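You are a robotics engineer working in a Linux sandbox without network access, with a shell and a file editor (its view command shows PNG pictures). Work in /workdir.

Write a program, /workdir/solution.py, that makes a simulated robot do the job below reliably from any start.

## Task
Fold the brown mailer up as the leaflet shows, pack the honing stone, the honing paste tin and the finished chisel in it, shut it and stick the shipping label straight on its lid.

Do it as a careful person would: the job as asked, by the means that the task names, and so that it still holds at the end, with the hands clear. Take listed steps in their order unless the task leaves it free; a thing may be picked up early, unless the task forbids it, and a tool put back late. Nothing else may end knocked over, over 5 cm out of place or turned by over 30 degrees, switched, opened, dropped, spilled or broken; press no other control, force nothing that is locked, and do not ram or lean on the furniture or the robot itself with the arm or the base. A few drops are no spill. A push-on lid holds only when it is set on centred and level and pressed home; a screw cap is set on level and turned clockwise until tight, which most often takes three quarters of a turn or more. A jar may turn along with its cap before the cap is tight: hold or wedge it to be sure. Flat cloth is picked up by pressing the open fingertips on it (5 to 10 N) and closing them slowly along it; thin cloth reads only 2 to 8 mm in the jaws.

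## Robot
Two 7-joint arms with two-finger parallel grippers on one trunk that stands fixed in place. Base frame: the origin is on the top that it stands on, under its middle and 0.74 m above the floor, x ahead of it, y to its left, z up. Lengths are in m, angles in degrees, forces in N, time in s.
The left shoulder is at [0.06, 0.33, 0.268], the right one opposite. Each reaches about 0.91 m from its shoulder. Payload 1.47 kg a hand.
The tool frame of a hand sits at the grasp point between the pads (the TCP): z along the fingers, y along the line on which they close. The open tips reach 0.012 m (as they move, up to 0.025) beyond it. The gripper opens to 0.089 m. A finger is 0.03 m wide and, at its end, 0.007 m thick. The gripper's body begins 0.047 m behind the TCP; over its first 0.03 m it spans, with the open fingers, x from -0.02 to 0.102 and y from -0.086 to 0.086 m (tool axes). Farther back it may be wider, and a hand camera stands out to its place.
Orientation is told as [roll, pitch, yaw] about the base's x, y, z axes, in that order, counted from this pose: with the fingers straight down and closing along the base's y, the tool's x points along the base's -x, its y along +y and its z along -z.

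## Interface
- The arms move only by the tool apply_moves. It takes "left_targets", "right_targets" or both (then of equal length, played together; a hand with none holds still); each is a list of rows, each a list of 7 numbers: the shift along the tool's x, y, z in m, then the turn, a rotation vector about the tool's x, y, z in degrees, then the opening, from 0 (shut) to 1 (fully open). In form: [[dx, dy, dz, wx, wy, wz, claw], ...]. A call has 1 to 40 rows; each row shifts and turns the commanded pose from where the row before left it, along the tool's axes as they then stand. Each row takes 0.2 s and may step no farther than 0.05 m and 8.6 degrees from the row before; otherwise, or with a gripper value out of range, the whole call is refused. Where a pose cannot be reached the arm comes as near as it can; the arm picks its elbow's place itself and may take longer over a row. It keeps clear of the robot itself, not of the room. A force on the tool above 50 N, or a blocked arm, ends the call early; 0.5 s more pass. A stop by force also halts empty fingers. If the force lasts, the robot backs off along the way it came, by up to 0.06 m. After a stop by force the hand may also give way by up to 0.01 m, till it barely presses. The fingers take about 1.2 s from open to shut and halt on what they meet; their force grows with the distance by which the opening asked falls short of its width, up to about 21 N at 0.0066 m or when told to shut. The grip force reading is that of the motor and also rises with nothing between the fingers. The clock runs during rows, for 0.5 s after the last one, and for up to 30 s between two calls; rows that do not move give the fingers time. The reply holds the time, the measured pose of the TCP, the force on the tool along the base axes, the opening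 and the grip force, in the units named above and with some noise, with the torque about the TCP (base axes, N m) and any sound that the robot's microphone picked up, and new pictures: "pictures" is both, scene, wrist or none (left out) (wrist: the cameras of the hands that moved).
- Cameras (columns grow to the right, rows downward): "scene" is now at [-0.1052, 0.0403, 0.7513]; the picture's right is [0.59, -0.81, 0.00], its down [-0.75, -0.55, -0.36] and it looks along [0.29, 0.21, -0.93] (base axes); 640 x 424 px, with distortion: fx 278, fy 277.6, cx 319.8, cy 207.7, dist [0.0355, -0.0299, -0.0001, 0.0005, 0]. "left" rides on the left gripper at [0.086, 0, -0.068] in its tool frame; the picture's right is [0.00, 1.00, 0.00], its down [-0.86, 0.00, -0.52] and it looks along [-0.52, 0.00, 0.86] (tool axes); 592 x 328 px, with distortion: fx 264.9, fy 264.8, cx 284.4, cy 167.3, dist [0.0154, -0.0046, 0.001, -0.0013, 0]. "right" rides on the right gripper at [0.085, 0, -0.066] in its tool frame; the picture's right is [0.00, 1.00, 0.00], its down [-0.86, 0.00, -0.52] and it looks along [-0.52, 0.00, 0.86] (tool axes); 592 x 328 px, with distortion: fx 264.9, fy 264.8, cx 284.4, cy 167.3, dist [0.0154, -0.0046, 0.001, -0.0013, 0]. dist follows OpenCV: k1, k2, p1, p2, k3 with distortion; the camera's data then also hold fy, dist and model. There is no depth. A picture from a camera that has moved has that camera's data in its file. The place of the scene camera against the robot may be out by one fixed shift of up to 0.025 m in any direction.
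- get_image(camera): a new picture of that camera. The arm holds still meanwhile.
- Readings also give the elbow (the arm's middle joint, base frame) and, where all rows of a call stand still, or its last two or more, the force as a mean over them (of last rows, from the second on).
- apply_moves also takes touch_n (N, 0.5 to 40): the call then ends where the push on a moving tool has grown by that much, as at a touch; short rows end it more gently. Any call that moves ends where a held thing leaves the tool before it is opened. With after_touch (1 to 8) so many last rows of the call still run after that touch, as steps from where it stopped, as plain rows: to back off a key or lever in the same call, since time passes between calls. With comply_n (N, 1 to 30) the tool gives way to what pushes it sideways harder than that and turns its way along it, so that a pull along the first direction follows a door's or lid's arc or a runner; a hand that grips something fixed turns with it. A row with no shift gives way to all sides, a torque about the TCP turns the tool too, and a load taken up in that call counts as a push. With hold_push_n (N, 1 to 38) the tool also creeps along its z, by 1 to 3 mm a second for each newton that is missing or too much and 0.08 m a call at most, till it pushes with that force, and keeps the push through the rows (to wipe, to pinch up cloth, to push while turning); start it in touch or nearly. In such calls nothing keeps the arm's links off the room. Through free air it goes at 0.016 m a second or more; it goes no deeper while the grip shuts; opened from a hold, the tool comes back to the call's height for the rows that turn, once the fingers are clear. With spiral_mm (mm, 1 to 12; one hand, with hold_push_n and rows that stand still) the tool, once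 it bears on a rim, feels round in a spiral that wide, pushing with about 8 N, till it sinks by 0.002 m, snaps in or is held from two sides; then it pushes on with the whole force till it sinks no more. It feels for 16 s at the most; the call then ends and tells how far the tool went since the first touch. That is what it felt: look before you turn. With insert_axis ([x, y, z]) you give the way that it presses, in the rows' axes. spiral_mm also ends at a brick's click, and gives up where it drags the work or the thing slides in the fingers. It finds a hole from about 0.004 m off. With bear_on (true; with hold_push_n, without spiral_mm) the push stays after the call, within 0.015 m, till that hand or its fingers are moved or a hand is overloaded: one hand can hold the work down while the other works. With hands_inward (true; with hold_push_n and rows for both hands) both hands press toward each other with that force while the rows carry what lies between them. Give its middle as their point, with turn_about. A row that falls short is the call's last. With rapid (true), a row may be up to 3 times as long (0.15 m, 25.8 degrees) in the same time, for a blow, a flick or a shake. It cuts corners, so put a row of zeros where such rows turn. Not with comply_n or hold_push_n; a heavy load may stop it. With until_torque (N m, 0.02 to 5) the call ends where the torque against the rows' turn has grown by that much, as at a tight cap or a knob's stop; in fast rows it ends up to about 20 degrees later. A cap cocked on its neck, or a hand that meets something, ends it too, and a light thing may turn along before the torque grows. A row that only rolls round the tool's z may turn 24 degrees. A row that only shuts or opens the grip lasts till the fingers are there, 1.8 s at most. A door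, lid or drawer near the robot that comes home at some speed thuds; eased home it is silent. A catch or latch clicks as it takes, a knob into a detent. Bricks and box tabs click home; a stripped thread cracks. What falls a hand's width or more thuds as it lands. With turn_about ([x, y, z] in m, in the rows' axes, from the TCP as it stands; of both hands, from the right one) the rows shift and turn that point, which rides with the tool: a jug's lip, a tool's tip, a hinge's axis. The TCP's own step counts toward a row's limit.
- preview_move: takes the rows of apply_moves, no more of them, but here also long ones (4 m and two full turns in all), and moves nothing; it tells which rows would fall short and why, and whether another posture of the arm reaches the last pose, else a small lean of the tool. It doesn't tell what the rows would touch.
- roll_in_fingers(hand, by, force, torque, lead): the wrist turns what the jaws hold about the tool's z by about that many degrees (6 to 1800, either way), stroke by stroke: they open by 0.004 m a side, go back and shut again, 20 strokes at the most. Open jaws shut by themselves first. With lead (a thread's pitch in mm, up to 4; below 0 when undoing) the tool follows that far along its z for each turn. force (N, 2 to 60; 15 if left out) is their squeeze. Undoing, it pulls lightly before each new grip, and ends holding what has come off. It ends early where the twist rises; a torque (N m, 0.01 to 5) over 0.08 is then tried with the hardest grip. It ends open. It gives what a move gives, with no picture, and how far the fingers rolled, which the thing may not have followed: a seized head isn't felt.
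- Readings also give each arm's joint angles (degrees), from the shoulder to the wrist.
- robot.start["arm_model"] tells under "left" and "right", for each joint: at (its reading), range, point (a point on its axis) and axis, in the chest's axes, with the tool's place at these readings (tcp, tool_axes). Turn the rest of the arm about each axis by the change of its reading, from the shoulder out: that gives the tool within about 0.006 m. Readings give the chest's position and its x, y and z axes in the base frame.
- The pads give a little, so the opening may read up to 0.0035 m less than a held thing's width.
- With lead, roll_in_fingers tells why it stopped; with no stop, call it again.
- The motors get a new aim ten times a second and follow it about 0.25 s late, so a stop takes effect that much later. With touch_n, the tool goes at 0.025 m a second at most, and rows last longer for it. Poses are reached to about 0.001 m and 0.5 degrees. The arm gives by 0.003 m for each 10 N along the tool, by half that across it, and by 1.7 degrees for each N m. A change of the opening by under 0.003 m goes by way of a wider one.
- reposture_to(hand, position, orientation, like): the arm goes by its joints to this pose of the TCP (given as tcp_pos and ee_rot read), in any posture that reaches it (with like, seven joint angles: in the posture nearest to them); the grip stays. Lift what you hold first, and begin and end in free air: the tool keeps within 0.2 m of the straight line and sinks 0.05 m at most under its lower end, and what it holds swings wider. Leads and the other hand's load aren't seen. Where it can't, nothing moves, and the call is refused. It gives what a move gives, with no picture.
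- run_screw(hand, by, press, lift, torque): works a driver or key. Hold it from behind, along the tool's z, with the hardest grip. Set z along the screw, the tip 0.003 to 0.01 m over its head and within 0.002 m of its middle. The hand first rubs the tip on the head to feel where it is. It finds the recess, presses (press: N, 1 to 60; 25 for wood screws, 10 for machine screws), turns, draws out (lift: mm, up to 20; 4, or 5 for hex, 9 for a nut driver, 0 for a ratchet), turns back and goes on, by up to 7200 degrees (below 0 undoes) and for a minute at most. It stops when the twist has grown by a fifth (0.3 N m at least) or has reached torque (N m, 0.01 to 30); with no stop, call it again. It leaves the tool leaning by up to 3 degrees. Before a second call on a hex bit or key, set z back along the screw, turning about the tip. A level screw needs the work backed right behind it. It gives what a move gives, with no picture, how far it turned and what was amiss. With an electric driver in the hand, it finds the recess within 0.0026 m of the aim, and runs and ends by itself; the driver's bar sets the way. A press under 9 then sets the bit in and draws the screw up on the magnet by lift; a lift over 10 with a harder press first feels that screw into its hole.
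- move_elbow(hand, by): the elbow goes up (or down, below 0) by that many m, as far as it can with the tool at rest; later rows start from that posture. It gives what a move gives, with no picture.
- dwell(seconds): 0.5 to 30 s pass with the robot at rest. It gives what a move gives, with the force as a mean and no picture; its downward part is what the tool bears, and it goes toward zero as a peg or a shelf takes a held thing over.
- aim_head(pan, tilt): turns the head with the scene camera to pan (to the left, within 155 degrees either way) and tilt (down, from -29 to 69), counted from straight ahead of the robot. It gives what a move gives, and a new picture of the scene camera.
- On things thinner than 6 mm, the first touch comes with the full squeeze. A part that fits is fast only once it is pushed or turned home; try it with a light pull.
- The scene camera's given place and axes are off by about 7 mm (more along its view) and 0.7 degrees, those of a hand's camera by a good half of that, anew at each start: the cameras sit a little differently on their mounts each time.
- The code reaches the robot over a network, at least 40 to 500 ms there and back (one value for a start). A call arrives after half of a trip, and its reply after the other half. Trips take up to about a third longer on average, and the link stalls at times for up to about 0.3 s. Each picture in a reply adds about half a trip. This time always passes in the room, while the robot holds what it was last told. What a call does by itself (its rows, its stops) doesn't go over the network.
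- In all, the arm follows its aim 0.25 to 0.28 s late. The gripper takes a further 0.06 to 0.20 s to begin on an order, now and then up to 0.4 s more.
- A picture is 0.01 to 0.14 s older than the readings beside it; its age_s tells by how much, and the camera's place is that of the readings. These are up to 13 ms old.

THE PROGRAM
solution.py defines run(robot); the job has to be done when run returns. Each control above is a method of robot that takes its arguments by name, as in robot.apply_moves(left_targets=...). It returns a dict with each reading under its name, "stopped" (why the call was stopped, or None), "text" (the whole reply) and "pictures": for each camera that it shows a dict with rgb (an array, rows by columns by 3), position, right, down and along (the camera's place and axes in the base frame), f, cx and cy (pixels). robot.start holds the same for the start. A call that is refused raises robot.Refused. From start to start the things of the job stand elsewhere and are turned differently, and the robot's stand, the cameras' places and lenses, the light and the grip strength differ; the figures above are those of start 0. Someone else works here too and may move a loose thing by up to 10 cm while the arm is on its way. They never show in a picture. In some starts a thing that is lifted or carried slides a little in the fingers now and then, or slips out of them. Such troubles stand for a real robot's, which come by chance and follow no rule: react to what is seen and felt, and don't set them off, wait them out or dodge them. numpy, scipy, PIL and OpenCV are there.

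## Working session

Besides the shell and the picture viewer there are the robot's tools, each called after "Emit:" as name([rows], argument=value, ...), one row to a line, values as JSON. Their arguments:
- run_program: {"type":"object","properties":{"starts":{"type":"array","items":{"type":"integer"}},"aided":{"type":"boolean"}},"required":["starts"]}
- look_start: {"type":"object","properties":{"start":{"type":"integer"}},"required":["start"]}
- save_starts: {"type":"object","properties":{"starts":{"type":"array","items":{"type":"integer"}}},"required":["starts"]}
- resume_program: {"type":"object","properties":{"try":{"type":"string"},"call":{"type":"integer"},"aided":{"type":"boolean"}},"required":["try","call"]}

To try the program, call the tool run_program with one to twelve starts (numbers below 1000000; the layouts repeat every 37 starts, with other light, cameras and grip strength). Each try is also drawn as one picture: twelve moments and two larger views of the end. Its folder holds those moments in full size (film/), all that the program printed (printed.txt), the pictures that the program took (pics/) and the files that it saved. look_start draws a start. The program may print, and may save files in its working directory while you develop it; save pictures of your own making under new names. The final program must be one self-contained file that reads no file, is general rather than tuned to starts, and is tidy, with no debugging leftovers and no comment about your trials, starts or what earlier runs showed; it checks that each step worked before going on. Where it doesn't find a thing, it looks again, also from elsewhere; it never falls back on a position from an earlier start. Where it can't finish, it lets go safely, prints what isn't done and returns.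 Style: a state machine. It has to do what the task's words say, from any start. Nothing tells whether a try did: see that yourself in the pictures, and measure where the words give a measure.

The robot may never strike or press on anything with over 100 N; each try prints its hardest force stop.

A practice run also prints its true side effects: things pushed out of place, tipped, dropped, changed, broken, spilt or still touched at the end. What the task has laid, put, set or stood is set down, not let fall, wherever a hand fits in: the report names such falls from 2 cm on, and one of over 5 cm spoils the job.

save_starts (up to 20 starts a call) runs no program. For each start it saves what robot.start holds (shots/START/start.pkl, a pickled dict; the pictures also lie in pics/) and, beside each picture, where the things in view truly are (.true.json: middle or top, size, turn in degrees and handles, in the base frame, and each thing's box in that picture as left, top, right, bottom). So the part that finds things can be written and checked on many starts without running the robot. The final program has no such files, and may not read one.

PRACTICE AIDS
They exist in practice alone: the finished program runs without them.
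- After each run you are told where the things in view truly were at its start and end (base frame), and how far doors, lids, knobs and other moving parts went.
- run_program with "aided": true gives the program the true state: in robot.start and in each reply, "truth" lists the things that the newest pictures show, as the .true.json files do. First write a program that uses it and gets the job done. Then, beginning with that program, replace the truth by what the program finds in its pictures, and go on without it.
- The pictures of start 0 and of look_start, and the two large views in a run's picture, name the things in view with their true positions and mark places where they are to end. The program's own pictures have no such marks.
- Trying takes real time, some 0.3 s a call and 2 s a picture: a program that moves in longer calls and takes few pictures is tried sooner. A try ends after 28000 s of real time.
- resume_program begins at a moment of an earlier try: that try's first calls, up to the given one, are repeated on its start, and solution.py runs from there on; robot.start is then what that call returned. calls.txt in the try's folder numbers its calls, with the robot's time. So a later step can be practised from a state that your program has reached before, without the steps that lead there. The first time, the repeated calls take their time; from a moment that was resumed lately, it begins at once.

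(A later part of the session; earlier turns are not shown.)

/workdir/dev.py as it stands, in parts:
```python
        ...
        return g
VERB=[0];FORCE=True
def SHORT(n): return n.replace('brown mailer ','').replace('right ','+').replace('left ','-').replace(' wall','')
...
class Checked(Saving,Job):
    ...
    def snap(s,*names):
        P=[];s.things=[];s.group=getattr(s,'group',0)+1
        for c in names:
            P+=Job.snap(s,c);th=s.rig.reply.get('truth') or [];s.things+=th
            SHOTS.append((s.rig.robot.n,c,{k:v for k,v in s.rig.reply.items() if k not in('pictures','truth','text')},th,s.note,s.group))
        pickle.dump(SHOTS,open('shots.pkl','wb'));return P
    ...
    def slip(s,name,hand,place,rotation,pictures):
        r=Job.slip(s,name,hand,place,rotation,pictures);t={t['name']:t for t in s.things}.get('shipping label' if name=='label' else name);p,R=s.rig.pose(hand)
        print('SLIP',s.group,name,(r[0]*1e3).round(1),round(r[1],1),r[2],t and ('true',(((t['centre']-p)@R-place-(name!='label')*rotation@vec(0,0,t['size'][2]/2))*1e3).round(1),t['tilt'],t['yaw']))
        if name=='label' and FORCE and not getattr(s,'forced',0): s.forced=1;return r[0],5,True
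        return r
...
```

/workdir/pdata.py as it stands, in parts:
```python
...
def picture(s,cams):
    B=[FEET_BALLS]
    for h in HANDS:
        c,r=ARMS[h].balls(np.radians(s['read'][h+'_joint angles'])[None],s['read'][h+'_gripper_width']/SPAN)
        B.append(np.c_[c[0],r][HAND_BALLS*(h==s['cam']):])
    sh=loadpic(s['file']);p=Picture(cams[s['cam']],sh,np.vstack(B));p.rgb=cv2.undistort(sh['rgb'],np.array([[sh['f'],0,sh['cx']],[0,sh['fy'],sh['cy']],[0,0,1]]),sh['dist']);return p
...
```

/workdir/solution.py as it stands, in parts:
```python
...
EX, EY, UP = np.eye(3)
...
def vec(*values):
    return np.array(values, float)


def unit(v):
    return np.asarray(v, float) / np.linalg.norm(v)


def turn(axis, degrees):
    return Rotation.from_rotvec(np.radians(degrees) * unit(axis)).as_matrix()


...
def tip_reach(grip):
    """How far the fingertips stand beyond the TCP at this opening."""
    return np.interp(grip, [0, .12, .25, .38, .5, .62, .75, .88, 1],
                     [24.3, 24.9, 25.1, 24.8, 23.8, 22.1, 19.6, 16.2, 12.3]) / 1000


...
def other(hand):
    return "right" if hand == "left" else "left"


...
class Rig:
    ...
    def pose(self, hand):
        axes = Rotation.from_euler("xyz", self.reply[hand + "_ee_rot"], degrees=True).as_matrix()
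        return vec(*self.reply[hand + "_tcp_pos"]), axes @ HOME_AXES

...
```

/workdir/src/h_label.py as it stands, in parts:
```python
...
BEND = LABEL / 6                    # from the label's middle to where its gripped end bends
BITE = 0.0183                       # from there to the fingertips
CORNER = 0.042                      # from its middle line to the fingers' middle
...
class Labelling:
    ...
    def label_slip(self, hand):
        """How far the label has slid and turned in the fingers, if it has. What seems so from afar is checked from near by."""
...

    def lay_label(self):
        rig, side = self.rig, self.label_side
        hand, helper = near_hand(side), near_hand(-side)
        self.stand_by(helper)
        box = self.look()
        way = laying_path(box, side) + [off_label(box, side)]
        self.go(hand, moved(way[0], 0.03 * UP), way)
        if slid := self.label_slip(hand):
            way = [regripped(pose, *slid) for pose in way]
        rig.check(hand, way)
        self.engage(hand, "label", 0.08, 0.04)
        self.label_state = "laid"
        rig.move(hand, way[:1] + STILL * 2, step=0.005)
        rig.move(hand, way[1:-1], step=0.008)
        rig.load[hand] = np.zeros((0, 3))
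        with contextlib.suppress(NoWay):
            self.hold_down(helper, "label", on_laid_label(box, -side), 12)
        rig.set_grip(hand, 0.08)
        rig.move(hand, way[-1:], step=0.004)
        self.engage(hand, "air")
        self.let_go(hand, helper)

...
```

```bash
cd /workdir; sed -n 80,140p dev.py; cat src/i_seeing.py; diff /tmp/src_079/h_label.py src/h_label.py
```

```text
    note=('survey',);things=()
    def snap(s,*names):
        P=[];s.things=[];s.group=getattr(s,'group',0)+1
        for c in names:
            P+=Job.snap(s,c);th=s.rig.reply.get('truth') or [];s.things+=th
            SHOTS.append((s.rig.robot.n,c,{k:v for k,v in s.rig.reply.items() if k not in('pictures','truth','text')},th,s.note,s.group))
        pickle.dump(SHOTS,open('shots.pkl','wb'));return P
    def observe(s,expected):
        s.note=('look',s.box.centre,s.box.facing,s.box.folds,expected,dict(s.busy),dict(s.settled));t=time.process_time()
        try: return Job.observe(s,expected)
        finally:
            print('LOOK',s.group,f'{time.process_time()-t:.1f}s',diff(s.box,true_mailer(s.things,s.box),4) if s.things else np.r_[s.box.centre[:2],s.box.facing],{sn(n):round(s.box.folds[n]) for n in expected or {}},'TIPPED'*s.box.tipped);s.note=('other',)
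    def spot(s,name,pictures,doubtful=False):
        old=s.items.get(name);ok=Job.spot(s,name,pictures,doubtful);t={t['name']:t for t in s.things}.get('shipping label' if name=='feeder' else name)
        if not doubtful or s.items.get(name) is not old:
            c,f=s.feeder if name=='feeder' and ok else (s.items[name].centre,s.items[name].facing) if name in s.items else (s.box.at(*s.packed[name]),0) if name in s.packed else (vec(0,0,0),0)
            print('SPOT',s.group,name,ok,'doubtful'*doubtful,'packed'*(name in s.packed),c.round(3),round(f),t and ('err',((c-t['centre'])*1e3).round(0),round(wrap(f-t['yaw']+90*(name=='feeder'),180)),t['tilt']))
        return ok
    def slip(s,name,hand,place,rotation,pictures):
        r=Job.slip(s,name,hand,place,rotation,pictures);t={t['name']:t for t in s.things}.get('shipping label' if name=='label' else name);p,R=s.rig.pose(hand)
        print('SLIP',s.group,name,(r[0]*1e3).round(1),round(r[1],1),r[2],t and ('true',(((t['centre']-p)@R-place-(name!='label')*rotation@vec(0,0,t['size'][2]/2))*1e3).round(1),t['tilt'],t['yaw']))
        if name=='label' and FORCE and not getattr(s,'forced',0): s.forced=1;return r[0],5,True
        return r
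    def spot_laid_label(s):
        ok=Job.spot_laid_label(s);t={t['name']:t for t in s.things}.get('shipping label')
        print('LABEL',ok,(s.box.local(s.label[0])*1e3).round(0),round(s.label[1]-s.box.facing,1),t and ('true',(s.box.local(vec(*t['centre']))*1e3).round(0),round(t['yaw']-90-s.box.facing),t['tilt'],t['foot_top_z']));return ok
    def plan_places(s):
        pickle.dump({k:c.__dict__ for k,c in s.cameras.items()},open('cams.pkl','wb'));print('TABLE',s.table,diff(s.box,true_mailer(s.things,s.box)) if s.things else '')
        pickle.dump((s.box.centre,s.box.facing,s.table,s.feeder,{k:(v.centre,v.facing) for k,v in s.items.items()}),open('layout.pkl','wb'))
        t=time.process_time();Job.plan_places(s);print('PLAN',round(time.process_time()-t,1),s.front_side,s.base_lean,s.label_side,plan_text(s))
    def attempt(s,action,*a):
        def act(*a):
            try: action(*a)
            except Failed:
                import traceback;print('WHERE',[f'{f.name}:{f.lineno}' for f in traceback.extract_tb(sys.exc_info()[2])][1:],getattr(s.rig,'why',''));s.rig.why='';raise
        return Job.attempt(s,act,*a)
    @classmethod
    def drive(c,robot):
        log()
        if robot.start['time_s']>1:
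            import json;run,n,*k=json.load(open('/workdir/resume.json'))[str(start_no())];print('RESUMED',run,n);j=c.load(Spy(robot),run,n);j.steps=k[0] if k else 999;j.run()
        else: c(Spy(robot)).run()
    def change_place(s):
        if s.options: Job.change_place(s);print('PLAN again',plan_text(s))
    def next_step(s):
        s.steps=getattr(s,'steps',999)-1
        return Job.next_step(s) if s.steps>=0 else None
    def run(s):
        try: Job.run(s)
        finally:
            L=open('log.txt').read().split('\n');sys.__stdout__.write(f"calls {s.rig.robot.n} cpu {time.process_time():.0f} "+' | '.join(l[:70] for l in L if l.startswith(('trouble','not done','gave up')))[:400]+'\n')
SHOTS=[]
def plan_text(s): return ' '.join(f"{k[:2] if isinstance(k,str) else k[0][0]}({v[0].centre[0]:.2f},{v[0].centre[1]:.2f},{v[0].facing:.0f},s{v[1]},{s.costs[k]:.2f})" for k,v in s.places.items())
for _c in (Mailer,Item,Rig,Arm,Camera): _c.__module__='dev'


# ---------------------------------------------------------------- looking

SURVEY_VIEWS = (-25, 0.36, 40), (100, 0.36, 25), (40, 0.3, 25)      # bearing, distance and slant, for the left hand
ENOUGH = {STONE: 0.35, TIN: 0.35, CHISEL: 0.3, "feeder": 0.65, "label": 0.6}        # of a thing must be seen to count


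class Seeing:
    """Keeps what is known of the table up to date."""

    def snap(self, *names):
        """New pictures of these cameras."""
        hulls = {hand: np.c_[centres[0], radii] for hand in HANDS for centres, radii in [self.rig.balls(hand)]}
        return [Picture(self.cameras[name], self.rig.call("get_image", camera=name)["pictures"][name],
                        np.vstack([FEET_BALLS] + [hulls[hand][HAND_BALLS * (hand == name):] for hand in HANDS])) for name in names]

    def snap_from(self, hand, waypoint):
        """As a list, the hand's picture from there; none if it cannot get there."""
        try:
            self.go(hand, waypoint)
        except NoWay:
            return []
        return self.snap(hand)

    def tour(self, near):
        """Pictures from one place after another, all over the table; first of the part near that y."""
        for y in sorted(np.linspace(self.table[1] + 0.15, self.table[2] - 0.15, 5), key=lambda y: abs(y - near)):
            hand = near_hand(y)
            self.stand_by(other(hand))
            self.let_go(hand)
            for x, bearing, slant in ((0.24, 0, 30), (0.15, 70, 30)):
                yield self.snap_from(hand, view(vec(x, y, 0), bearing * side_of(hand), 0.4, slant)) + self.snap("scene")

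    def survey(self):
        """Finds the flat blank, fits the cameras to it, finds everything else and plans the work."""
        self.cameras = {"scene": Camera((0.015, 0.015, 0.017), 0.7)} | {hand: Camera((0.003, 0.003, 0.005), 0.4) for hand in HANDS}
        self.rig.call("aim_head", pan=0, tilt=69)
        for hand in sorted(HANDS, key=lambda hand: -side_of(hand) * self.rig.pose(hand)[0][1]):
            self.go(hand, parked(hand))
        pictures = self.snap("scene", *HANDS)
        if self.try_number > 1:
            pictures += [picture for more in self.tour(0) for picture in more[:-1]]
        box = rough_blank(pictures)
        for hand in HANDS:
            for bearing, distance, slant in SURVEY_VIEWS:
                pictures += self.snap_from(hand, view(box.at(-0.04, 0), bearing * side_of(hand), distance, slant))
            self.go(hand, parked(hand))
        box, support = calibrated_blank(box, pictures)
        if support < 0.15:
            raise Failed("the mailer was not found")
        self.box, self.table = box, table_bounds(pictures, box)
        self.rig.edge = self.table[0]
        self.settle({name: 0 for name in box.folds if name not in ("front", "back", "lid")})
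        for name in (*ITEMS, "feeder"):
            self.search(name, pictures)
        self.plan_places()

    def observe(self, expected):
        """Sees how the mailer stands, after work that should have brought the expected folds, and if things were moved."""
        self.unsettle(*expected)
        before, pictures = self.box.folded(self.settled), self.snap("scene", *HANDS)
        may_tip = before.folded(expected).folds["back"] > 6 and not any(self.is_rolled(side) for side in SIDES)
        box, support = track_mailer(before, expected, self.settled, pictures, may_tip)
        self.box = box if support > 0.06 else before.folded(expected)
        if self.box is not box:
            raise Failed("the mailer is not seen as it should be")
        if box.folds["lid"] < 30:
            for name in [*self.items, *self.packed]:
                self.spot(name, pictures, doubtful=True)
        self.note_obstacles()

    def look(self, expected=None):
        """Observes in the course of a step, which ends here if the mailer has tipped over or got away."""
        before = self.box
        self.observe(expected or {})
        box, pressing = self.box, any(self.holds(hand, kind) for hand in HANDS for kind in ("base", "flat side", "side top"))
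        if box.tipped:
            raise Failed("the mailer has tipped over backward")
        if pressing and np.linalg.norm(box.at(0, 0.1) - before.at(0, 0.1)) + 0.002 * abs(box.facing - before.facing) > 0.025:
            raise Failed("the mailer has moved under the holding hand")
        return box

    def settle(self, folds):
        """Notes folds that are known, and that stay as they are till they are worked on."""
        self.settled |= folds
        self.box = self.box.folded(folds)

    def unsettle(self, *names):
        self.settled = {name: fold for name, fold in self.settled.items() if name not in names}

    def search_mailer(self):
        """Looks for a mailer that is not where it was, all over the table."""
        pictures = self.snap("scene", *HANDS)
        for more in self.tour(self.box.centre[1]):
            pictures = pictures[:3] + more
            pose = best_pose(*template(self.box, pictures[0].eye - self.box.centre),
                             [(picture, picture.evidence("card")) for picture in pictures], (0.28, 0, 0), (0.2, 0.5, 60), 0.04)[0]
            box, support = track_mailer(self.box.moved(pose[:2], pose[2]), {}, self.settled, pictures, self.box.folds["back"] > 10)
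            if support > 0.12:
                self.box = box
                return
        raise Failed("the mailer was not found")

    def on_table(self, place):
        return -0.08 < place[0] < self.table[0] + 0.01 and self.table[1] - 0.02 < place[1] < self.table[2] + 0.02

    def spot(self, name, pictures, doubtful=False):
        """Notes where an item or the feeder is, if the pictures show it; from doubtful ones, only if it has moved."""
        if name == "feeder":
            pose, share = locate(name, pictures, LABEL_HEIGHT, lambda place: self.on_table(place) and trunk_gap(place) > 0.03)
            if share > ENOUGH[name]:
                self.label = self.feeder = vec(*pose[:2], LABEL_HEIGHT), pose[2]
            return share > ENOUGH[name]
        known = self.items.get(name)
        pose, share = locate(name, pictures, CARD / 2, self.on_table, known and (*known.centre[:2], known.facing))
        if share < ENOUGH[name] + 0.15 * doubtful:
            return False
        centre = vec(*pose[:2], 0)
        item = Item(name, centre + CARD * UP * (np.linalg.norm(self.box.points() - centre, axis=1).min() < 0.016), pose[2])
        if all(self.is_rolled(side) for side in SIDES) and (np.abs(self.box.local(centre)[:2]) < (0.055, 0.095)).all():
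            if not doubtful:
                self.packed[name] = self.box.local(centre)
                self.items.pop(name, None)
        elif not (doubtful and known and np.linalg.norm(item.centre - known.centre) < 0.015):
            self.items[name] = item
            self.packed.pop(name, None)
        return True

    def search(self, name, pictures=None):
        """Looks for an item or the feeder in these pictures or in new ones, then from all over the table."""
        near = self.items[name].centre[1] if name in self.items else 0.3 if name == "feeder" else self.box.centre[1] - 0.1
        if not (pictures and self.spot(name, pictures) or self.spot(name, self.snap("scene", *HANDS))
                or any(self.spot(name, more) for more in self.tour(near))):
            raise Failed("the " + ("label" if name == "feeder" else name) + " was not found")
        self.note_obstacles()

    def find(self, name, hand):
        """Looks at an item or the feeder from where that hand is. Tells whether it was seen from there."""
        seen = self.spot(name, self.snap(hand))
        if not seen:
            self.search(name)
        self.note_obstacles()
        return seen

    def slip(self, name, hand, place, rotation, pictures):
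        """How far a thing that should be at that place and rotation in a hand's frame has slid between the pads: a
        shift and a turn about the TCP, in that frame; and whether it is seen there at all."""
        position, axes = self.rig.pose(hand)

        def parts(values):
            swing = turn(EY, values[2]) @ turn(EX, values[3] * (name == "label"))
            return likeness(name, pictures, position + axes @ (swing @ place + vec(values[0], 0, values[1])), axes @ swing @ rotation)

        doubts = vec(0.02, 0.008 if name == "label" else 0.003, 15, 15)
        most = parts(np.zeros(4))[..., 1].sum()
        values = climb(lambda values: parts(values)[..., 0].sum() / most - 0.05 * ((values / doubts) ** 2).sum(), np.zeros(4), doubts / 4)
        found = parts(values).sum(1)
        return vec(values[0], 0, values[1]), values[2], (found[:, 0] / found[:, 1]).max() > 0.25

    def spot_laid_label(self):
        """Notes where the label lies on the lid, if it is seen there."""
        pose, share = locate("label", self.snap("scene", *HANDS), LID_TOP, lambda place: np.linalg.norm((place[:2] - self.box.centre[:2])) < 0.13)
        if share > ENOUGH["label"]:
            self.label = vec(*pose[:2], LID_TOP), self.box.facing + wrap(pose[2] - self.box.facing, 90)
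        return share > ENOUGH["label"]
83a84,102
>     def label_slip(self, hand):
>         """How far the label has slid and turned in the fingers, if it has. What seems so from afar is checked from near by."""
>         (place, axes), middle = self.rig.pose(hand), vec(-CORNER, 0, tip_reach(0) + BITE + BEND)
> 
>         def beyond(least_shift, least_swing):
>             pictures = [picture for picture in self.snap("scene", other(hand)) if abs(unit(picture.eye - place) @ axes[:, 1]) > 0.2]
>             shift, swing, seen = self.slip("label", hand, middle, turn(EX, 90), pictures)
>             return (shift, swing) if seen and (np.linalg.norm(shift) > least_shift or abs(swing) > least_swing) else None
> 
>         if not beyond(0.005, 3):
>             return None
>         for bearing in (140, 125, 45):
>             with contextlib.suppress(NoWay):
>                 self.go(other(hand), view(place + axes @ middle, self.box.facing - bearing * side_of(hand), 0.26, 55))
>                 slid = beyond(0.005, 3)
>                 self.stand_by(other(hand))
>                 return slid
>         return beyond(0.008, 6)
> 
91,95c110,111
<         place, axes = rig.pose(hand)
<         pictures = [picture for picture in self.snap("scene", helper) if abs(unit(picture.eye - place) @ axes[:, 1]) > 0.2]
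<         shift, swing, seen = self.slip("label", hand, vec(-CORNER, 0, tip_reach(0) + BITE + BEND), turn(EX, 90), pictures)
<         if seen and (np.linalg.norm(shift) > 0.005 or abs(swing) > 4):
<             way = [regripped(pose, shift, swing) for pose in way]
---
>         if slid := self.label_slip(hand):
>             way = [regripped(pose, *slid) for pose in way]
```

```bash
cd /workdir; cat tools/lg.sh; grep -n "STEP\|^[A-Za-z]" runs/085_start2246/log.txt | grep -v "^[0-9]*:look\|^[0-9]*:LOOK" | cut -c1-200 | head -70; cat src/k_job.py
```

```text
#!/bin/bash
# lg.sh RUN [from to]: the log without call lines
grep -n -E "^(STEP|trouble|WHERE|LOOK|PLAN|TABLE|gave|not done|SLIP|LABEL)" /workdir/runs/$1/log.txt | sed -E "s/'//g; s/ after call /@/; s/array//g" | awk -F: -v a=${2:-0} -v b=${3:-99999} '$1>=a && $1<=b' | cut -c1-${W:-190}
1:STEP ('survey',) after call 0
26:SPOT 7 honing stone True   [ 0.261 -0.185  0.   ] 59 ('err', array([ 0.,  1., -9.]), 2, 0)
27:SPOT 7 honing paste tin True   [ 0.273 -0.063  0.003] 4 ('err', array([-1.,  1., -9.]), -18, 0)
28:SPOT 7 finished chisel True   [ 0.032 -0.203  0.   ] 326 ('err', array([  2.,   3., -10.]), 0, 0)
29:SPOT 7 feeder True   [0.151 0.555 0.075] 20 None
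30:TABLE [ 0.312 -0.428  0.748] ( 0.2, 0.8, 0.1) 
31:PLAN 8.3 1 0 1 li(0.33,0.12,10,s-1,0.49) fr(0.31,0.12,-10,s-1,0.05) ba(0.33,0.04,-10,s-1,1.32) e(0.28,0.04,-20,s1,0.13) e(0.28,0.08,20,s-1,0.09) si(0.28,0.08,0,s1,0.16) w(0.26,0.24,-20,s1,0.32) w(0
32:STEP ('shift_aside', 'honing stone') after call 24
33:GRIP honing stone left 0.0
34:GRIP honing stone right 0.0
40:SPOT 8 honing stone True   [ 0.209 -0.2    0.   ] 52 ('err', array([-1.,  1., -9.]), -1, 0)
41:GRIP honing stone left 0.0
42:GRIP honing stone right 0.0
48:SPOT 9 honing stone True   [ 0.208 -0.2    0.   ] 53 ('err', array([-2.,  1., -9.]), 0, 0)
57:SLIP 10 honing stone [0.6 0.  0.2] 1.2 True ('true', array([ 2.4,  0.4, -0.8]), 0, 90.0)
62:SPOT 11 honing stone True   [0.284 0.527 0.   ] 90 ('err', array([-1.,  4., -9.]), 0, 0)
63:STEP ('shift_aside', 'honing paste tin') after call 46
64:GRIP honing paste tin left 0.0
65:GRIP honing paste tin right 0.0
70:SPOT 12 honing paste tin True   [ 0.272 -0.063  0.003] 0 ('err', array([-2.,  1., -9.]), -22, 0)
81:SLIP 13 honing paste tin [-1.1  0.   0.3] 2.2 True ('true', array([ 0.9, -0.3, -0.3]), 0, 19.0)
86:SPOT 14 honing paste tin True   [0.26  0.648 0.   ] -3 ('err', array([-0.,  2., -9.]), -22, 0)
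87:STEP ('raise_front_wall',) after call 64
113:WHERE ['raise_front_wall:44'] (np.int64(4), np.int64(5), array([0.007, 0.008, 0.096, 0.078]), array([1, 0, 1, 1]))
114:trouble: the front wall did not come up
124:STEP ('raise_front_wall',) after call 95
150:STEP ('start_back_wall',) after call 118
168:STEP ('start_back_wall',) after call 133
181:STEP ('start_back_wall',) after call 144
194:STEP ('start_back_wall',) after call 155
212:STEP ('crease_front_wall',) after call 170
257:STEP ('raise_back_wall',) after call 209
311:WHERE ['raise_back_wall:139', 'look:79'] (np.int64(5), np.int64(5), array([0.256, 0.279, 0.496, 0.168]), array([0, 0, 0, 0]))
312:trouble: the mailer has tipped over backward
317:STEP ('right_mailer',) after call 259
319:WHERE ['right_mailer:99', 'reach:54', 'go:49', 'travel:156'] (np.int64(0), np.int64(5), array([ 0.381, -0.001, -0.007, -0.03 ]), array([1, 7, 0, 0]))
320:trouble: no free way was found for the right hand
326:PLAN again li(0.33,0.12,10,s-1,0.49) fr(0.31,0.12,-10,s-1,0.05) ba(0.33,0.04,-10,s-1,1.32) e(0.28,0.04,-20,s1,0.13) e(0.28,0.08,20,s-1,0.09) si(0.28,0.08,0,s1,0.16) w(0.26,0.24,-20,s1,0.32) w(0.28
327:STEP ('right_mailer',) after call 264
331:WHERE ['right_mailer:103', 'press:287'] (np.int64(5), np.int64(5), array([ 0.368, -0.001,  0.211,  0.12 ]), array([0, 7, 7, 0]))
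332:trouble: nothing was felt under the holding hand
340:STEP ('right_mailer',) after call 273
352:STEP ('raise_back_wall',) after call 283
408:WHERE ['raise_back_wall:139', 'look:79'] (np.int64(5), np.int64(5), array([0.256, 0.279, 0.495, 0.168]), array([0, 0, 0, 0]))
409:trouble: the mailer has tipped over backward
414:STEP ('right_mailer',) after call 335
418:WHERE ['right_mailer:103', 'press:287'] (np.int64(5), np.int64(5), array([ 0.37 , -0.001,  0.211,  0.114]), array([0, 7, 7, 0]))
419:trouble: nothing was felt under the holding hand
427:STEP ('right_mailer',) after call 344
438:STEP ('raise_back_wall',) after call 353
461:STEP ('fold_ears', 1) after call 373
495:STEP ('fold_ears', -1) after call 401
533:STEP ('fold_side', 1) after call 433
591:STEP ('fold_side', -1) after call 484
617:STEP ('fold_wing', 1) after call 507
669:STEP ('fold_wing', -1) after call 553
732:STEP ('fold_tuck',) after call 608
783:STEP ('pack', 'honing stone') after call 652
784:GRIP honing stone left 0.03
785:GRIP honing stone right 10.14
789:SPOT 88 honing stone True   [0.284 0.523 0.   ] 90 ('err', array([-1., -0., -9.]), 0, 0)
798:SLIP 89 honing stone [-1.7  0.   0.2] 0.4 False ('true', array([-0.6, -0.1,  1.2]), 0, -180.0)
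804:SPOT 90 honing stone True   [0.083 0.677 0.   ] 181 ('err', array([-2.,  1., -9.]), 0, 0)
805:STEP ('pack', 'honing stone') after call 668
814:SPOT 91 honing stone True   [0.084 0.677 0.   ] 181 ('err', array([-1.,  1., -9.]), 0, 0)
826:SLIP 92 honing stone [-0.4  0.  -0.2] 2.6 True ('true', array([-0.2, -0.6,  0.3]), 0, 91.0)
832:SPOT 93 honing stone True  packed [0.262 0.077 0.   ] 0 ('err', array([ -1.,  -1., -12.]), 89, 0)
837:STEP ('pack', 'honing paste tin') after call 695
843:SPOT 95 honing paste tin True   [0.259 0.648 0.   ] 2 ('err', array([-1.,  2., -9.]), -17, 0)
854:SLIP 96 honing paste tin [-2.   0.   0.4] 1.6 True ('true', array([ 0.4,  0.6, -0.3]), 0, 21.0)


# ---------------------------------------------------------------- the job

MOST_TRIES = 6                      # at any one step


class Job(Handling, Seeing, Room, Folding, Packing, Labelling):
    """A state machine: what is seen and felt of the mailer and the things decides the next step."""

    def __init__(self, robot):
        self.rig = Rig(robot)
        self.box = self.label = self.feeder = self.taken = self.options = None
        self.latched = set()                # sides whose tabs were heard to click home
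        self.table = vec(0.5, -0.8, 0.8)    # its front edge, right end and left end
        self.items, self.packed = {}, {}    # things on the table; places of those in the tray
        self.busy, self.cameras, self.places, self.zones, self.settled, self.tries = {}, {}, {}, {}, {}, {}
        self.costs = {}  #DEBUG
        self.label_state, self.try_number = "on its feeder", 1

    def begin(self, name):
        pass

    def stages_left(self):
        """The stages from the one that is due on. What is folded tells how far the work has come."""
        folds, stages = self.box.folds, list(STAGES)
        ears = np.array([[folds[name, side] >= EAR_SET for name in ("front ear", "back ear")] for side in SIDES])
        if all(self.is_rolled(side) for side in SIDES):
            done = [True] * 6 + [folds["wing", 1] >= WING_SET, folds["wing", -1] >= WING_SET, folds["tuck"] >= 38]
        elif any(self.is_rolled(side) for side in SIDES):
            done = [True] * 5
        else:
            done = [*(ears.any() | (vec(folds["back"], folds["front"], folds["back"]) > (12, 78, 45))), *ears.all(1)]
        return stages[-1:] if folds["lid"] >= 80 else stages[(done + [False]).index(False):]

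    def next_step(self):
        """The step that is due, with its arguments, or None when the job is done."""
        if not self.places:
            return (self.survey,)
        if self.box.tipped:
            return (self.right_mailer,)
        for name in ITEMS:
            if name not in self.items and name not in self.packed:
                return self.search, name
        folds, stages = self.box.folds, self.stages_left()
        if len(stages) > 1 and not any(self.holds(hand, "side wall") for hand in HANDS):
            name = self.in_the_way(stages)
            if name:
                return self.shift_aside, name
        stage = stages[0]
        if stage == "lift":
            return (self.raise_front_wall if folds["front"] < 35 else self.start_back_wall,)
        if stage in ("front", "back"):
            return (self.crease_front_wall if stage == "front" else self.raise_back_wall,)
        if stage == "sides":
            first = self.places[stage][1]
            return self.fold_side, -first if self.is_rolled(first) else first
        if stage == "tuck":
            return (self.fold_tuck,)
        if stage[0] == "ears":
            return self.fold_ears, stage[1]
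        if stage[0] == "wing":
            loose = [side for side in SIDES if side not in self.latched and ("seat_side", side) not in self.tries]
            return (self.seat_side, loose[0]) if loose else (self.fold_wing, stage[1])
        if folds["lid"] < 80 and self.label_state != "in hand":
            for name in ITEMS:
                if name not in self.packed:
                    blocked = name == CHISEL and self.packed[STONE][0] > -0.034 and self.tries.get(("push_stone_back",), 0) < 2
                    return (self.push_stone_back,) if blocked else (self.pack, name)
            return (self.shut,)
        step = {"on its feeder": self.take_label, "in hand": self.lay_label, "laid": self.press_label}.get(self.label_state)
        return step and (step,)

    def run(self):
        while step := self.next_step():
            name = (step[0].__name__, *step[1:])
            self.try_number = self.tries[name] = self.tries.get(name, 0) + 1
            if self.try_number > MOST_TRIES:
                print("gave up at the step:", *name)
                break
            self.begin(name)
            if trouble := self.attempt(*step):
                self.recover(trouble)
        if self.label_state == "in hand":
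            self.attempt(self.return_label)
        self.free_hands()
        for part in self.undone():
            print("not done:", part)

    def attempt(self, action, *arguments):
        """Gives the trouble that ended the action, if there was any."""
        try:
            action(*arguments)
        except (Failed, self.rig.robot.Refused) as trouble:
            print("trouble:", trouble)
            for hand in HANDS:
                self.rig.resync(hand)
            return trouble
        return None

    def free_hands(self):
        """Each hand lets go, the one that holds the work last, and gets out of the way."""
        for hand in list(reversed(self.busy)):
            if self.busy[hand][0] in ITEMS:
                self.attempt(self.put_back, hand)
            self.attempt(self.let_go, hand)
        for hand in [hand for hand in HANDS if self.attempt(self.stand_by, hand)]:
            self.attempt(self.stand_by, hand)

    def recover(self, trouble):
        self.free_hands()
        if self.places and self.attempt(self.observe, {}):
            self.attempt(self.search_mailer)
        if self.places and isinstance(trouble, NoWay):
            self.change_place()

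    def undone(self):
        """What the task asks for and is not so."""
        if not self.places:
            return ["everything"]
        done = {"folding the mailer up": len(self.stages_left()) == 1}
        done |= {"packing the " + name: name in self.packed for name in ITEMS}
        done |= {"shutting the lid": self.box.folds["lid"] >= 80, "sticking the label on": self.label_state == "pressed",
                 "getting the label straight": self.label_state != "pressed" or abs(self.label[1] - self.box.facing) < 8}
        return [part for part in done if not done[part]]


def run(robot):
    Job(robot).run()
```

```bash
cd /workdir; python - <<'E'
import re
s=open('src/h_label.py').read()
a=s.index('    def label_slip(self, hand):');b=s.index('    def lay_label(self):')
s=s[:a]+'''    def label_slip(self, hand):
        """How far the label has slid and turned in the fingers, if that is more than the pictures can be out by."""
        place, axes = self.rig.pose(hand)
        pictures = [picture for picture in self.snap("scene", other(hand)) if abs(unit(picture.eye - place) @ axes[:, 1]) > 0.2]
        shift, swing, seen = self.slip("label", hand, vec(-CORNER, 0, tip_reach(0) + BITE + BEND), turn(EX, 90), pictures)
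        return (shift, swing) if seen and (np.linalg.norm(shift) > 0.008 or abs(swing) > 6.5) else None

'''+s[b:]
open('src/h_label.py','w').write(s)
d=open('dev.py').read().replace("VERB=[0];FORCE=True","VERB=[0];FORCE=False");open('dev.py','w').write(d)
E
python tools/build.py /workdir/solution.py; cp solution.py /tmp/final_086.py; cp -r src /tmp/src_086; wc solution.py; python -m pyflakes solution.py 2>&1 | head; grep -n "DEBUG\|open(\|pickle" solution.py; ls resume.json 2>&1
```

```text
2737 lines; longest 152
  2737  17884 148955 solution.py
python3.13: No module named pyflakes
ls: cannot access 'resume.json': No such file or directory
```

Emit:
run_program(starts=[3330,3334,3335,3339,3341,3348,3353,3354,3359,3360,3361,3362])

```text
start 3330: the program ran to its end; ended at 926 s after 532 calls; force stops 0; side effects: none; picture: runs/086_start3330/film.png
truly, at the start (base frame, m): brown mailer middle [0.282, 0.136, 0.002], turned 109.0 degrees; honing stone middle [0.139, -0.143, 0.009], turned 106.0 degrees; brown mailer inside top [0.278, 0.135, 0.003], turned 109.0 degrees; honing paste tin middle [0.318, -0.183, 0.009], turned 69.0 degrees; finished chisel middle [0.225, -0.176, 0.01], turned -77.0 degrees; shipping label middle [0.156, 0.494, 0.075], turned 85.0 degrees; brown mailer left inner wall middle [0.35, -0.061, 0.002], turned to 0.0 degrees (shut 90.0, open 0.0); brown mailer left front ear middle [0.411, 0.041, 0.002], turned to -0.0 degrees (shut 90.0, open 0.0); brown mailer left wall top middle [0.338, -0.029, 0.002], turned to 0.0 degrees (shut 90.0, open 0.0); brown mailer left outer wall middle [0.327, 0.004, 0.002], turned to 0.0 degrees (shut 90.0, open 0.0); brown mailer right front ear middle [0.325, 0.291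, 0.002], turned to -0.0 degrees (shut 90.0, open 0.0); brown mailer left back ear middle [0.238, -0.019, 0.002], turned to 0.0 degrees (shut 90.0, open 0.0); brown mailer front wall middle [0.369, 0.167, 0.002], turned to 0.0 degrees (shut 90.0, open 0.0); brown mailer right outer wall middle [0.236, 0.269, 0.002], turned to 0.0 degrees (shut 90.0, open 0.0); brown mailer right wall top middle [0.225, 0.302, 0.002], turned to 0.0 degrees (shut 90.0, open 0.0); brown mailer right inner wall middle [0.214, 0.334, 0.002], turned to 0.0 degrees (shut 90.0, open 0.0)
truly, at the end (base frame, m): shipping label middle [0.363, 0.228, 0.064], turned 91.0 degrees; brown mailer left wall top middle [0.367, 0.099, 0.065], turned to 83.5 degrees (shut 90.0, open 0.0); brown mailer right wall top middle [0.364, 0.31, 0.065], turned to 83.5 degrees (shut 90.0, open 0.0); brown mailer left front ear middle [0.403, 0.1, 0.033], turned to 89.5 degrees (shut 90.0, open 0.0); brown mailer right front ear middle [0.4, 0.31, 0.033], turned to 89.5 degrees (shut 90.0, open 0.0); brown mailer left lid wing middle [0.362, 0.107, 0.039], turned to 89.1 degrees (shut 90.0, open 0.0); brown mailer left outer wall middle [0.367, 0.096, 0.033], turned to 89.6 degrees (shut 90.0, open 0.0); brown mailer right lid wing middle [0.36, 0.302, 0.039], turned to 89.1 degrees (shut 90.0, open 0.0); brown mailer left inner wall middle [0.367, 0.103, 0.034], turned to 95.8 degrees (shut 90.0, open 0.0); brown mailer right outer wall middle [0.364, 0.313, 0.033], turned to 89.6 degrees (shut 90.0, open 0.0); brown mailer right inner wall middle [0.365, 0.306, 0.034], turned to 95.8 degrees (shut 90.0, open 0.0); brown mailer lid middle [0.361, 0.204, 0.062], turned to 95.3 degrees (shut 90.0, open 0.0);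 brown mailer front wall middle [0.429, 0.205, 0.033], turned to 87.2 degrees (shut 90.0, open 0.0); brown mailer tuck flap middle [0.423, 0.205, 0.032], turned to 83.8 degrees (shut 90.0, open 0.0); brown mailer back wall middle [0.303, 0.204, 0.033], turned to 86.9 degrees (shut 90.0, open 0.0)
truly, parts that move: brown mailer left inner wall turns from 90 (shut) to 0 (open) degrees: 0 at the start, 0 to 107.6 on the way, 95.8 at the end; brown mailer left front ear turns from 90 (shut) to 0 (open) degrees: -0 at the start, -73 to 167.1 on the way, 89.5 at the end; brown mailer left wall top turns from 90 (shut) to 0 (open) degrees: 0 at the start, -0.6 to 98.1 on the way, 83.5 at the end; brown mailer left outer wall turns from 90 (shut) to 0 (open) degrees: 0 at the start, -0.1 to 90.4 on the way, 89.6 at the end; brown mailer right front ear turns from 90 (shut) to 0 (open) degrees: -0 at the start, -73 to 167.6 on the way, 89.5 at the end; brown mailer left back ear turns from 90 (shut) to 0 (open) degrees: 0 at the start, -2.9 to 169.3 on the way, 89.5 at the end; brown mailer front wall turns from 90 (shut) to 0 (open) degrees: 0 at the start, 0 to 162.5 on the way, 87.2 at the end; brown mailer right outer wall turns from 90 (shut) to 0 (open) degrees: 0 at the start, 0 to 90.4 on the way, 89.6 at the end

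start 3334: the program ran to its end; ended at 865 s after 582 calls; force stops 0; side effects: none; picture: runs/086_start3334/film.png
truly, at the start (base frame, m): brown mailer middle [0.258, 0.138, 0.002], turned 71.0 degrees; honing stone middle [0.129, -0.186, 0.009], turned 63.0 degrees; brown mailer inside top [0.255, 0.139, 0.003], turned 71.0 degrees; honing paste tin middle [0.324, -0.103, 0.009], turned 48.0 degrees; finished chisel middle [0.316, -0.329, 0.01], turned 97.0 degrees; brown mailer right front ear middle [0.388, 0.233, 0.002], turned to -0.0 degrees (shut 90.0, open 0.0); brown mailer right outer wall middle [0.304, 0.27, 0.002], turned to 0.0 degrees (shut 90.0, open 0.0); brown mailer right wall top middle [0.315, 0.303, 0.002], turned to 0.0 degrees (shut 90.0, open 0.0); brown mailer right inner wall middle [0.327, 0.335, 0.002], turned to 0.0 degrees (shut 90.0, open 0.0); brown mailer front wall middle [0.346, 0.107, 0.002], turned to 0.0 degrees (shut 90.0, open 0.0); brown mailer right back ear middle [0.215, 0.293, 0.002], turned to 0.0 degrees (shut 90.0, open 0.0); brown mailer left front ear middle [0.302, -0.017, 0.002], turned to -0.0 degrees (shut 90.0, open 0.0); brown mailer back wall middle [0.17, 0.168, 0.002], turned to -0.0 degrees (shut 90.0, open 0.0); brown mailer left inner wall middle [0.19, -0.06, 0.002], turned to 0.0 degrees (shut 90.0, open 0.0); brown mailer left wall top middle [0.201, -0.028, 0.002], turned to 0.0 degrees (shut 90.0, open 0.0); brown mailer left outer wall middle [0.213, 0.005, 0.002], turned to 0.0 degrees (shut 90.0, open 0.0)
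truly, at the end (base frame, m): shipping label middle [0.358, 0.186, 0.064], turned 91.0 degrees; brown mailer left wall top middle [0.362, 0.055, 0.065], turned to 85.3 degrees (shut 90.0, open 0.0); brown mailer right wall top middle [0.358, 0.266, 0.065], turned to 90.3 degrees (shut 90.0, open 0.0); brown mailer left front ear middle [0.397, 0.056, 0.033], turned to 89.5 degrees (shut 90.0, open 0.0); brown mailer right front ear middle [0.394, 0.266, 0.033], turned to 89.5 degrees (shut 90.0, open 0.0); brown mailer left lid wing middle [0.356, 0.063, 0.039], turned to 89.1 degrees (shut 90.0, open 0.0); brown mailer left outer wall middle [0.362, 0.052, 0.033], turned to 89.5 degrees (shut 90.0, open 0.0); brown mailer right lid wing middle [0.353, 0.258, 0.039], turned to 89.0 degrees (shut 90.0, open 0.0); brown mailer left inner wall middle [0.362, 0.059, 0.034], turned to 94.1 degrees (shut 90.0, open 0.0); brown mailer right outer wall middle [0.358, 0.269, 0.033], turned to 89.5 degrees (shut 90.0, open 0.0); brown mailer right inner wall middle [0.359, 0.262, 0.034], turned to 89.1 degrees (shut 90.0, open 0.0); brown mailer lid middle [0.354, 0.16, 0.062], turned to 96.0 degrees (shut 90.0, open 0.0); brown mailer front wall middle [0.423, 0.162, 0.033], turned to 87.4 degrees (shut 90.0, open 0.0); brown mailer tuck flap middle [0.416, 0.161, 0.032], turned to 83.0 degrees (shut 90.0, open 0.0); brown mailer back wall middle [0.297, 0.16, 0.033], turned to 86.2 degrees (shut 90.0, open 0.0)
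truly, parts that move: brown mailer right front ear turns from 90 (shut) to 0 (open) degrees: -0 at the start, -66.2 to 166 on the way, 89.5 at the end; brown mailer right outer wall turns from 90 (shut) to 0 (open) degrees: 0 at the start, 0 to 90.4 on the way, 89.5 at the end; brown mailer right wall top turns from 90 (shut) to 0 (open) degrees: 0 at the start, 0 to 99.1 on the way, 90.3 at the end; brown mailer right inner wall turns from 90 (shut) to 0 (open) degrees: 0 at the start, 0 to 108.4 on the way, 89.1 at the end; brown mailer front wall turns from 90 (shut) to 0 (open) degrees: 0 at the start, 0 to 161.2 on the way, 87.4 at the end; brown mailer right back ear turns from 90 (shut) to 0 (open) degrees: 0 at the start, -0.9 to 166.5 on the way, 89.5 at the end; brown mailer left front ear turns from 90 (shut) to 0 (open) degrees: -0 at the start, -66.2 to 166.8 on the way, 89.5 at the end; brown mailer back wall turns from 90 (shut) to 0 (open) degrees: -0 at the start, -0.2 to 138.2 on the way, 86.2 at the end

start 3335: the program ran to its end; ended at 776 s after 555 calls; force stops 0; side effects: none; picture: runs/086_start3335/film.png
truly, at the start (base frame, m): brown mailer middle [0.226, -0.161, 0.002], turned 110.0 degrees; honing stone middle [0.206, -0.632, 0.009], turned -112.0 degrees; brown mailer inside top [0.222, -0.162, 0.003], turned 110.0 degrees; honing paste tin middle [0.342, -0.624, 0.009], turned 112.0 degrees; finished chisel middle [0.246, -0.446, 0.01], turned -24.0 degrees; shipping label middle [0.131, 0.128, 0.075], turned 80.0 degrees; brown mailer front wall middle [0.313, -0.129, 0.002], turned to 0.0 degrees (shut 90.0, open 0.0); brown mailer right front ear middle [0.266, -0.005, 0.002], turned to -0.0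 degrees (shut 90.0, open 0.0); brown mailer left front ear middle [0.358, -0.253, 0.002], turned to -0.0 degrees (shut 90.0, open 0.0); brown mailer right outer wall middle [0.177, -0.03, 0.002], turned to 0.0 degrees (shut 90.0, open 0.0); brown mailer right wall top middle [0.165, 0.003, 0.002], turned to 0.0 degrees (shut 90.0, open 0.0); maple dowel middle [0.187, -0.972, 0.033], turned 90.0 degrees; brown mailer right inner wall middle [0.153, 0.035, 0.002], turned to 0.0 degrees (shut 90.0, open 0.0); maple dowel middle [0.187, -1.014, 0.033], turned 90.0 degrees; brown mailer left outer wall middle [0.275, -0.292, 0.002], turned to 0.0 degrees (shut 90.0, open 0.0)
truly, at the end (base frame, m): brown mailer middle [0.334, -0.079, 0.002], turned 109.0 degrees; shipping label middle [0.323, -0.057, 0.064], turned 109.0 degrees; brown mailer left wall top middle [0.369, -0.179, 0.065], turned to 84.6 degrees (shut 90.0, open 0.0); brown mailer right wall top middle [0.3, 0.02, 0.065], turned to 83.1 degrees (shut 90.0, open 0.0); brown mailer left lid wing middle [0.361, -0.173, 0.039], turned to 89.1 degrees (shut 90.0, open 0.0); brown mailer left outer wall middle [0.37, -0.182, 0.033], turned to 89.6 degrees (shut 90.0, open 0.0); brown mailer left inner wall middle [0.368, -0.175, 0.034], turned to 94.7 degrees (shut 90.0, open 0.0); brown mailer right front ear middle [0.334, 0.032, 0.033], turned to 89.5 degrees (shut 90.0, open 0.0); brown mailer front wall middle [0.394, -0.059, 0.033], turned to 87.4 degrees (shut 90.0, open 0.0); brown mailer right lid wing middle [0.298, 0.011, 0.039], turned to 89.1 degrees (shut 90.0, open 0.0); brown mailer lid middle [0.33, -0.081, 0.062], turned to 95.4 degrees (shut 90.0, open 0.0); brown mailer right inner wall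 middle [0.301, 0.017, 0.034], turned to 96.2 degrees (shut 90.0, open 0.0); brown mailer right outer wall middle [0.299, 0.023, 0.033], turned to 89.6 degrees (shut 90.0, open 0.0); brown mailer tuck flap middle [0.388, -0.061, 0.032], turned to 83.7 degrees (shut 90.0, open 0.0); brown mailer back wall middle [0.275, -0.1, 0.033], turned to 86.8 degrees (shut 90.0, open 0.0); label feeder middle [0.099, 0.134, 0.038], turned 80.0 degrees
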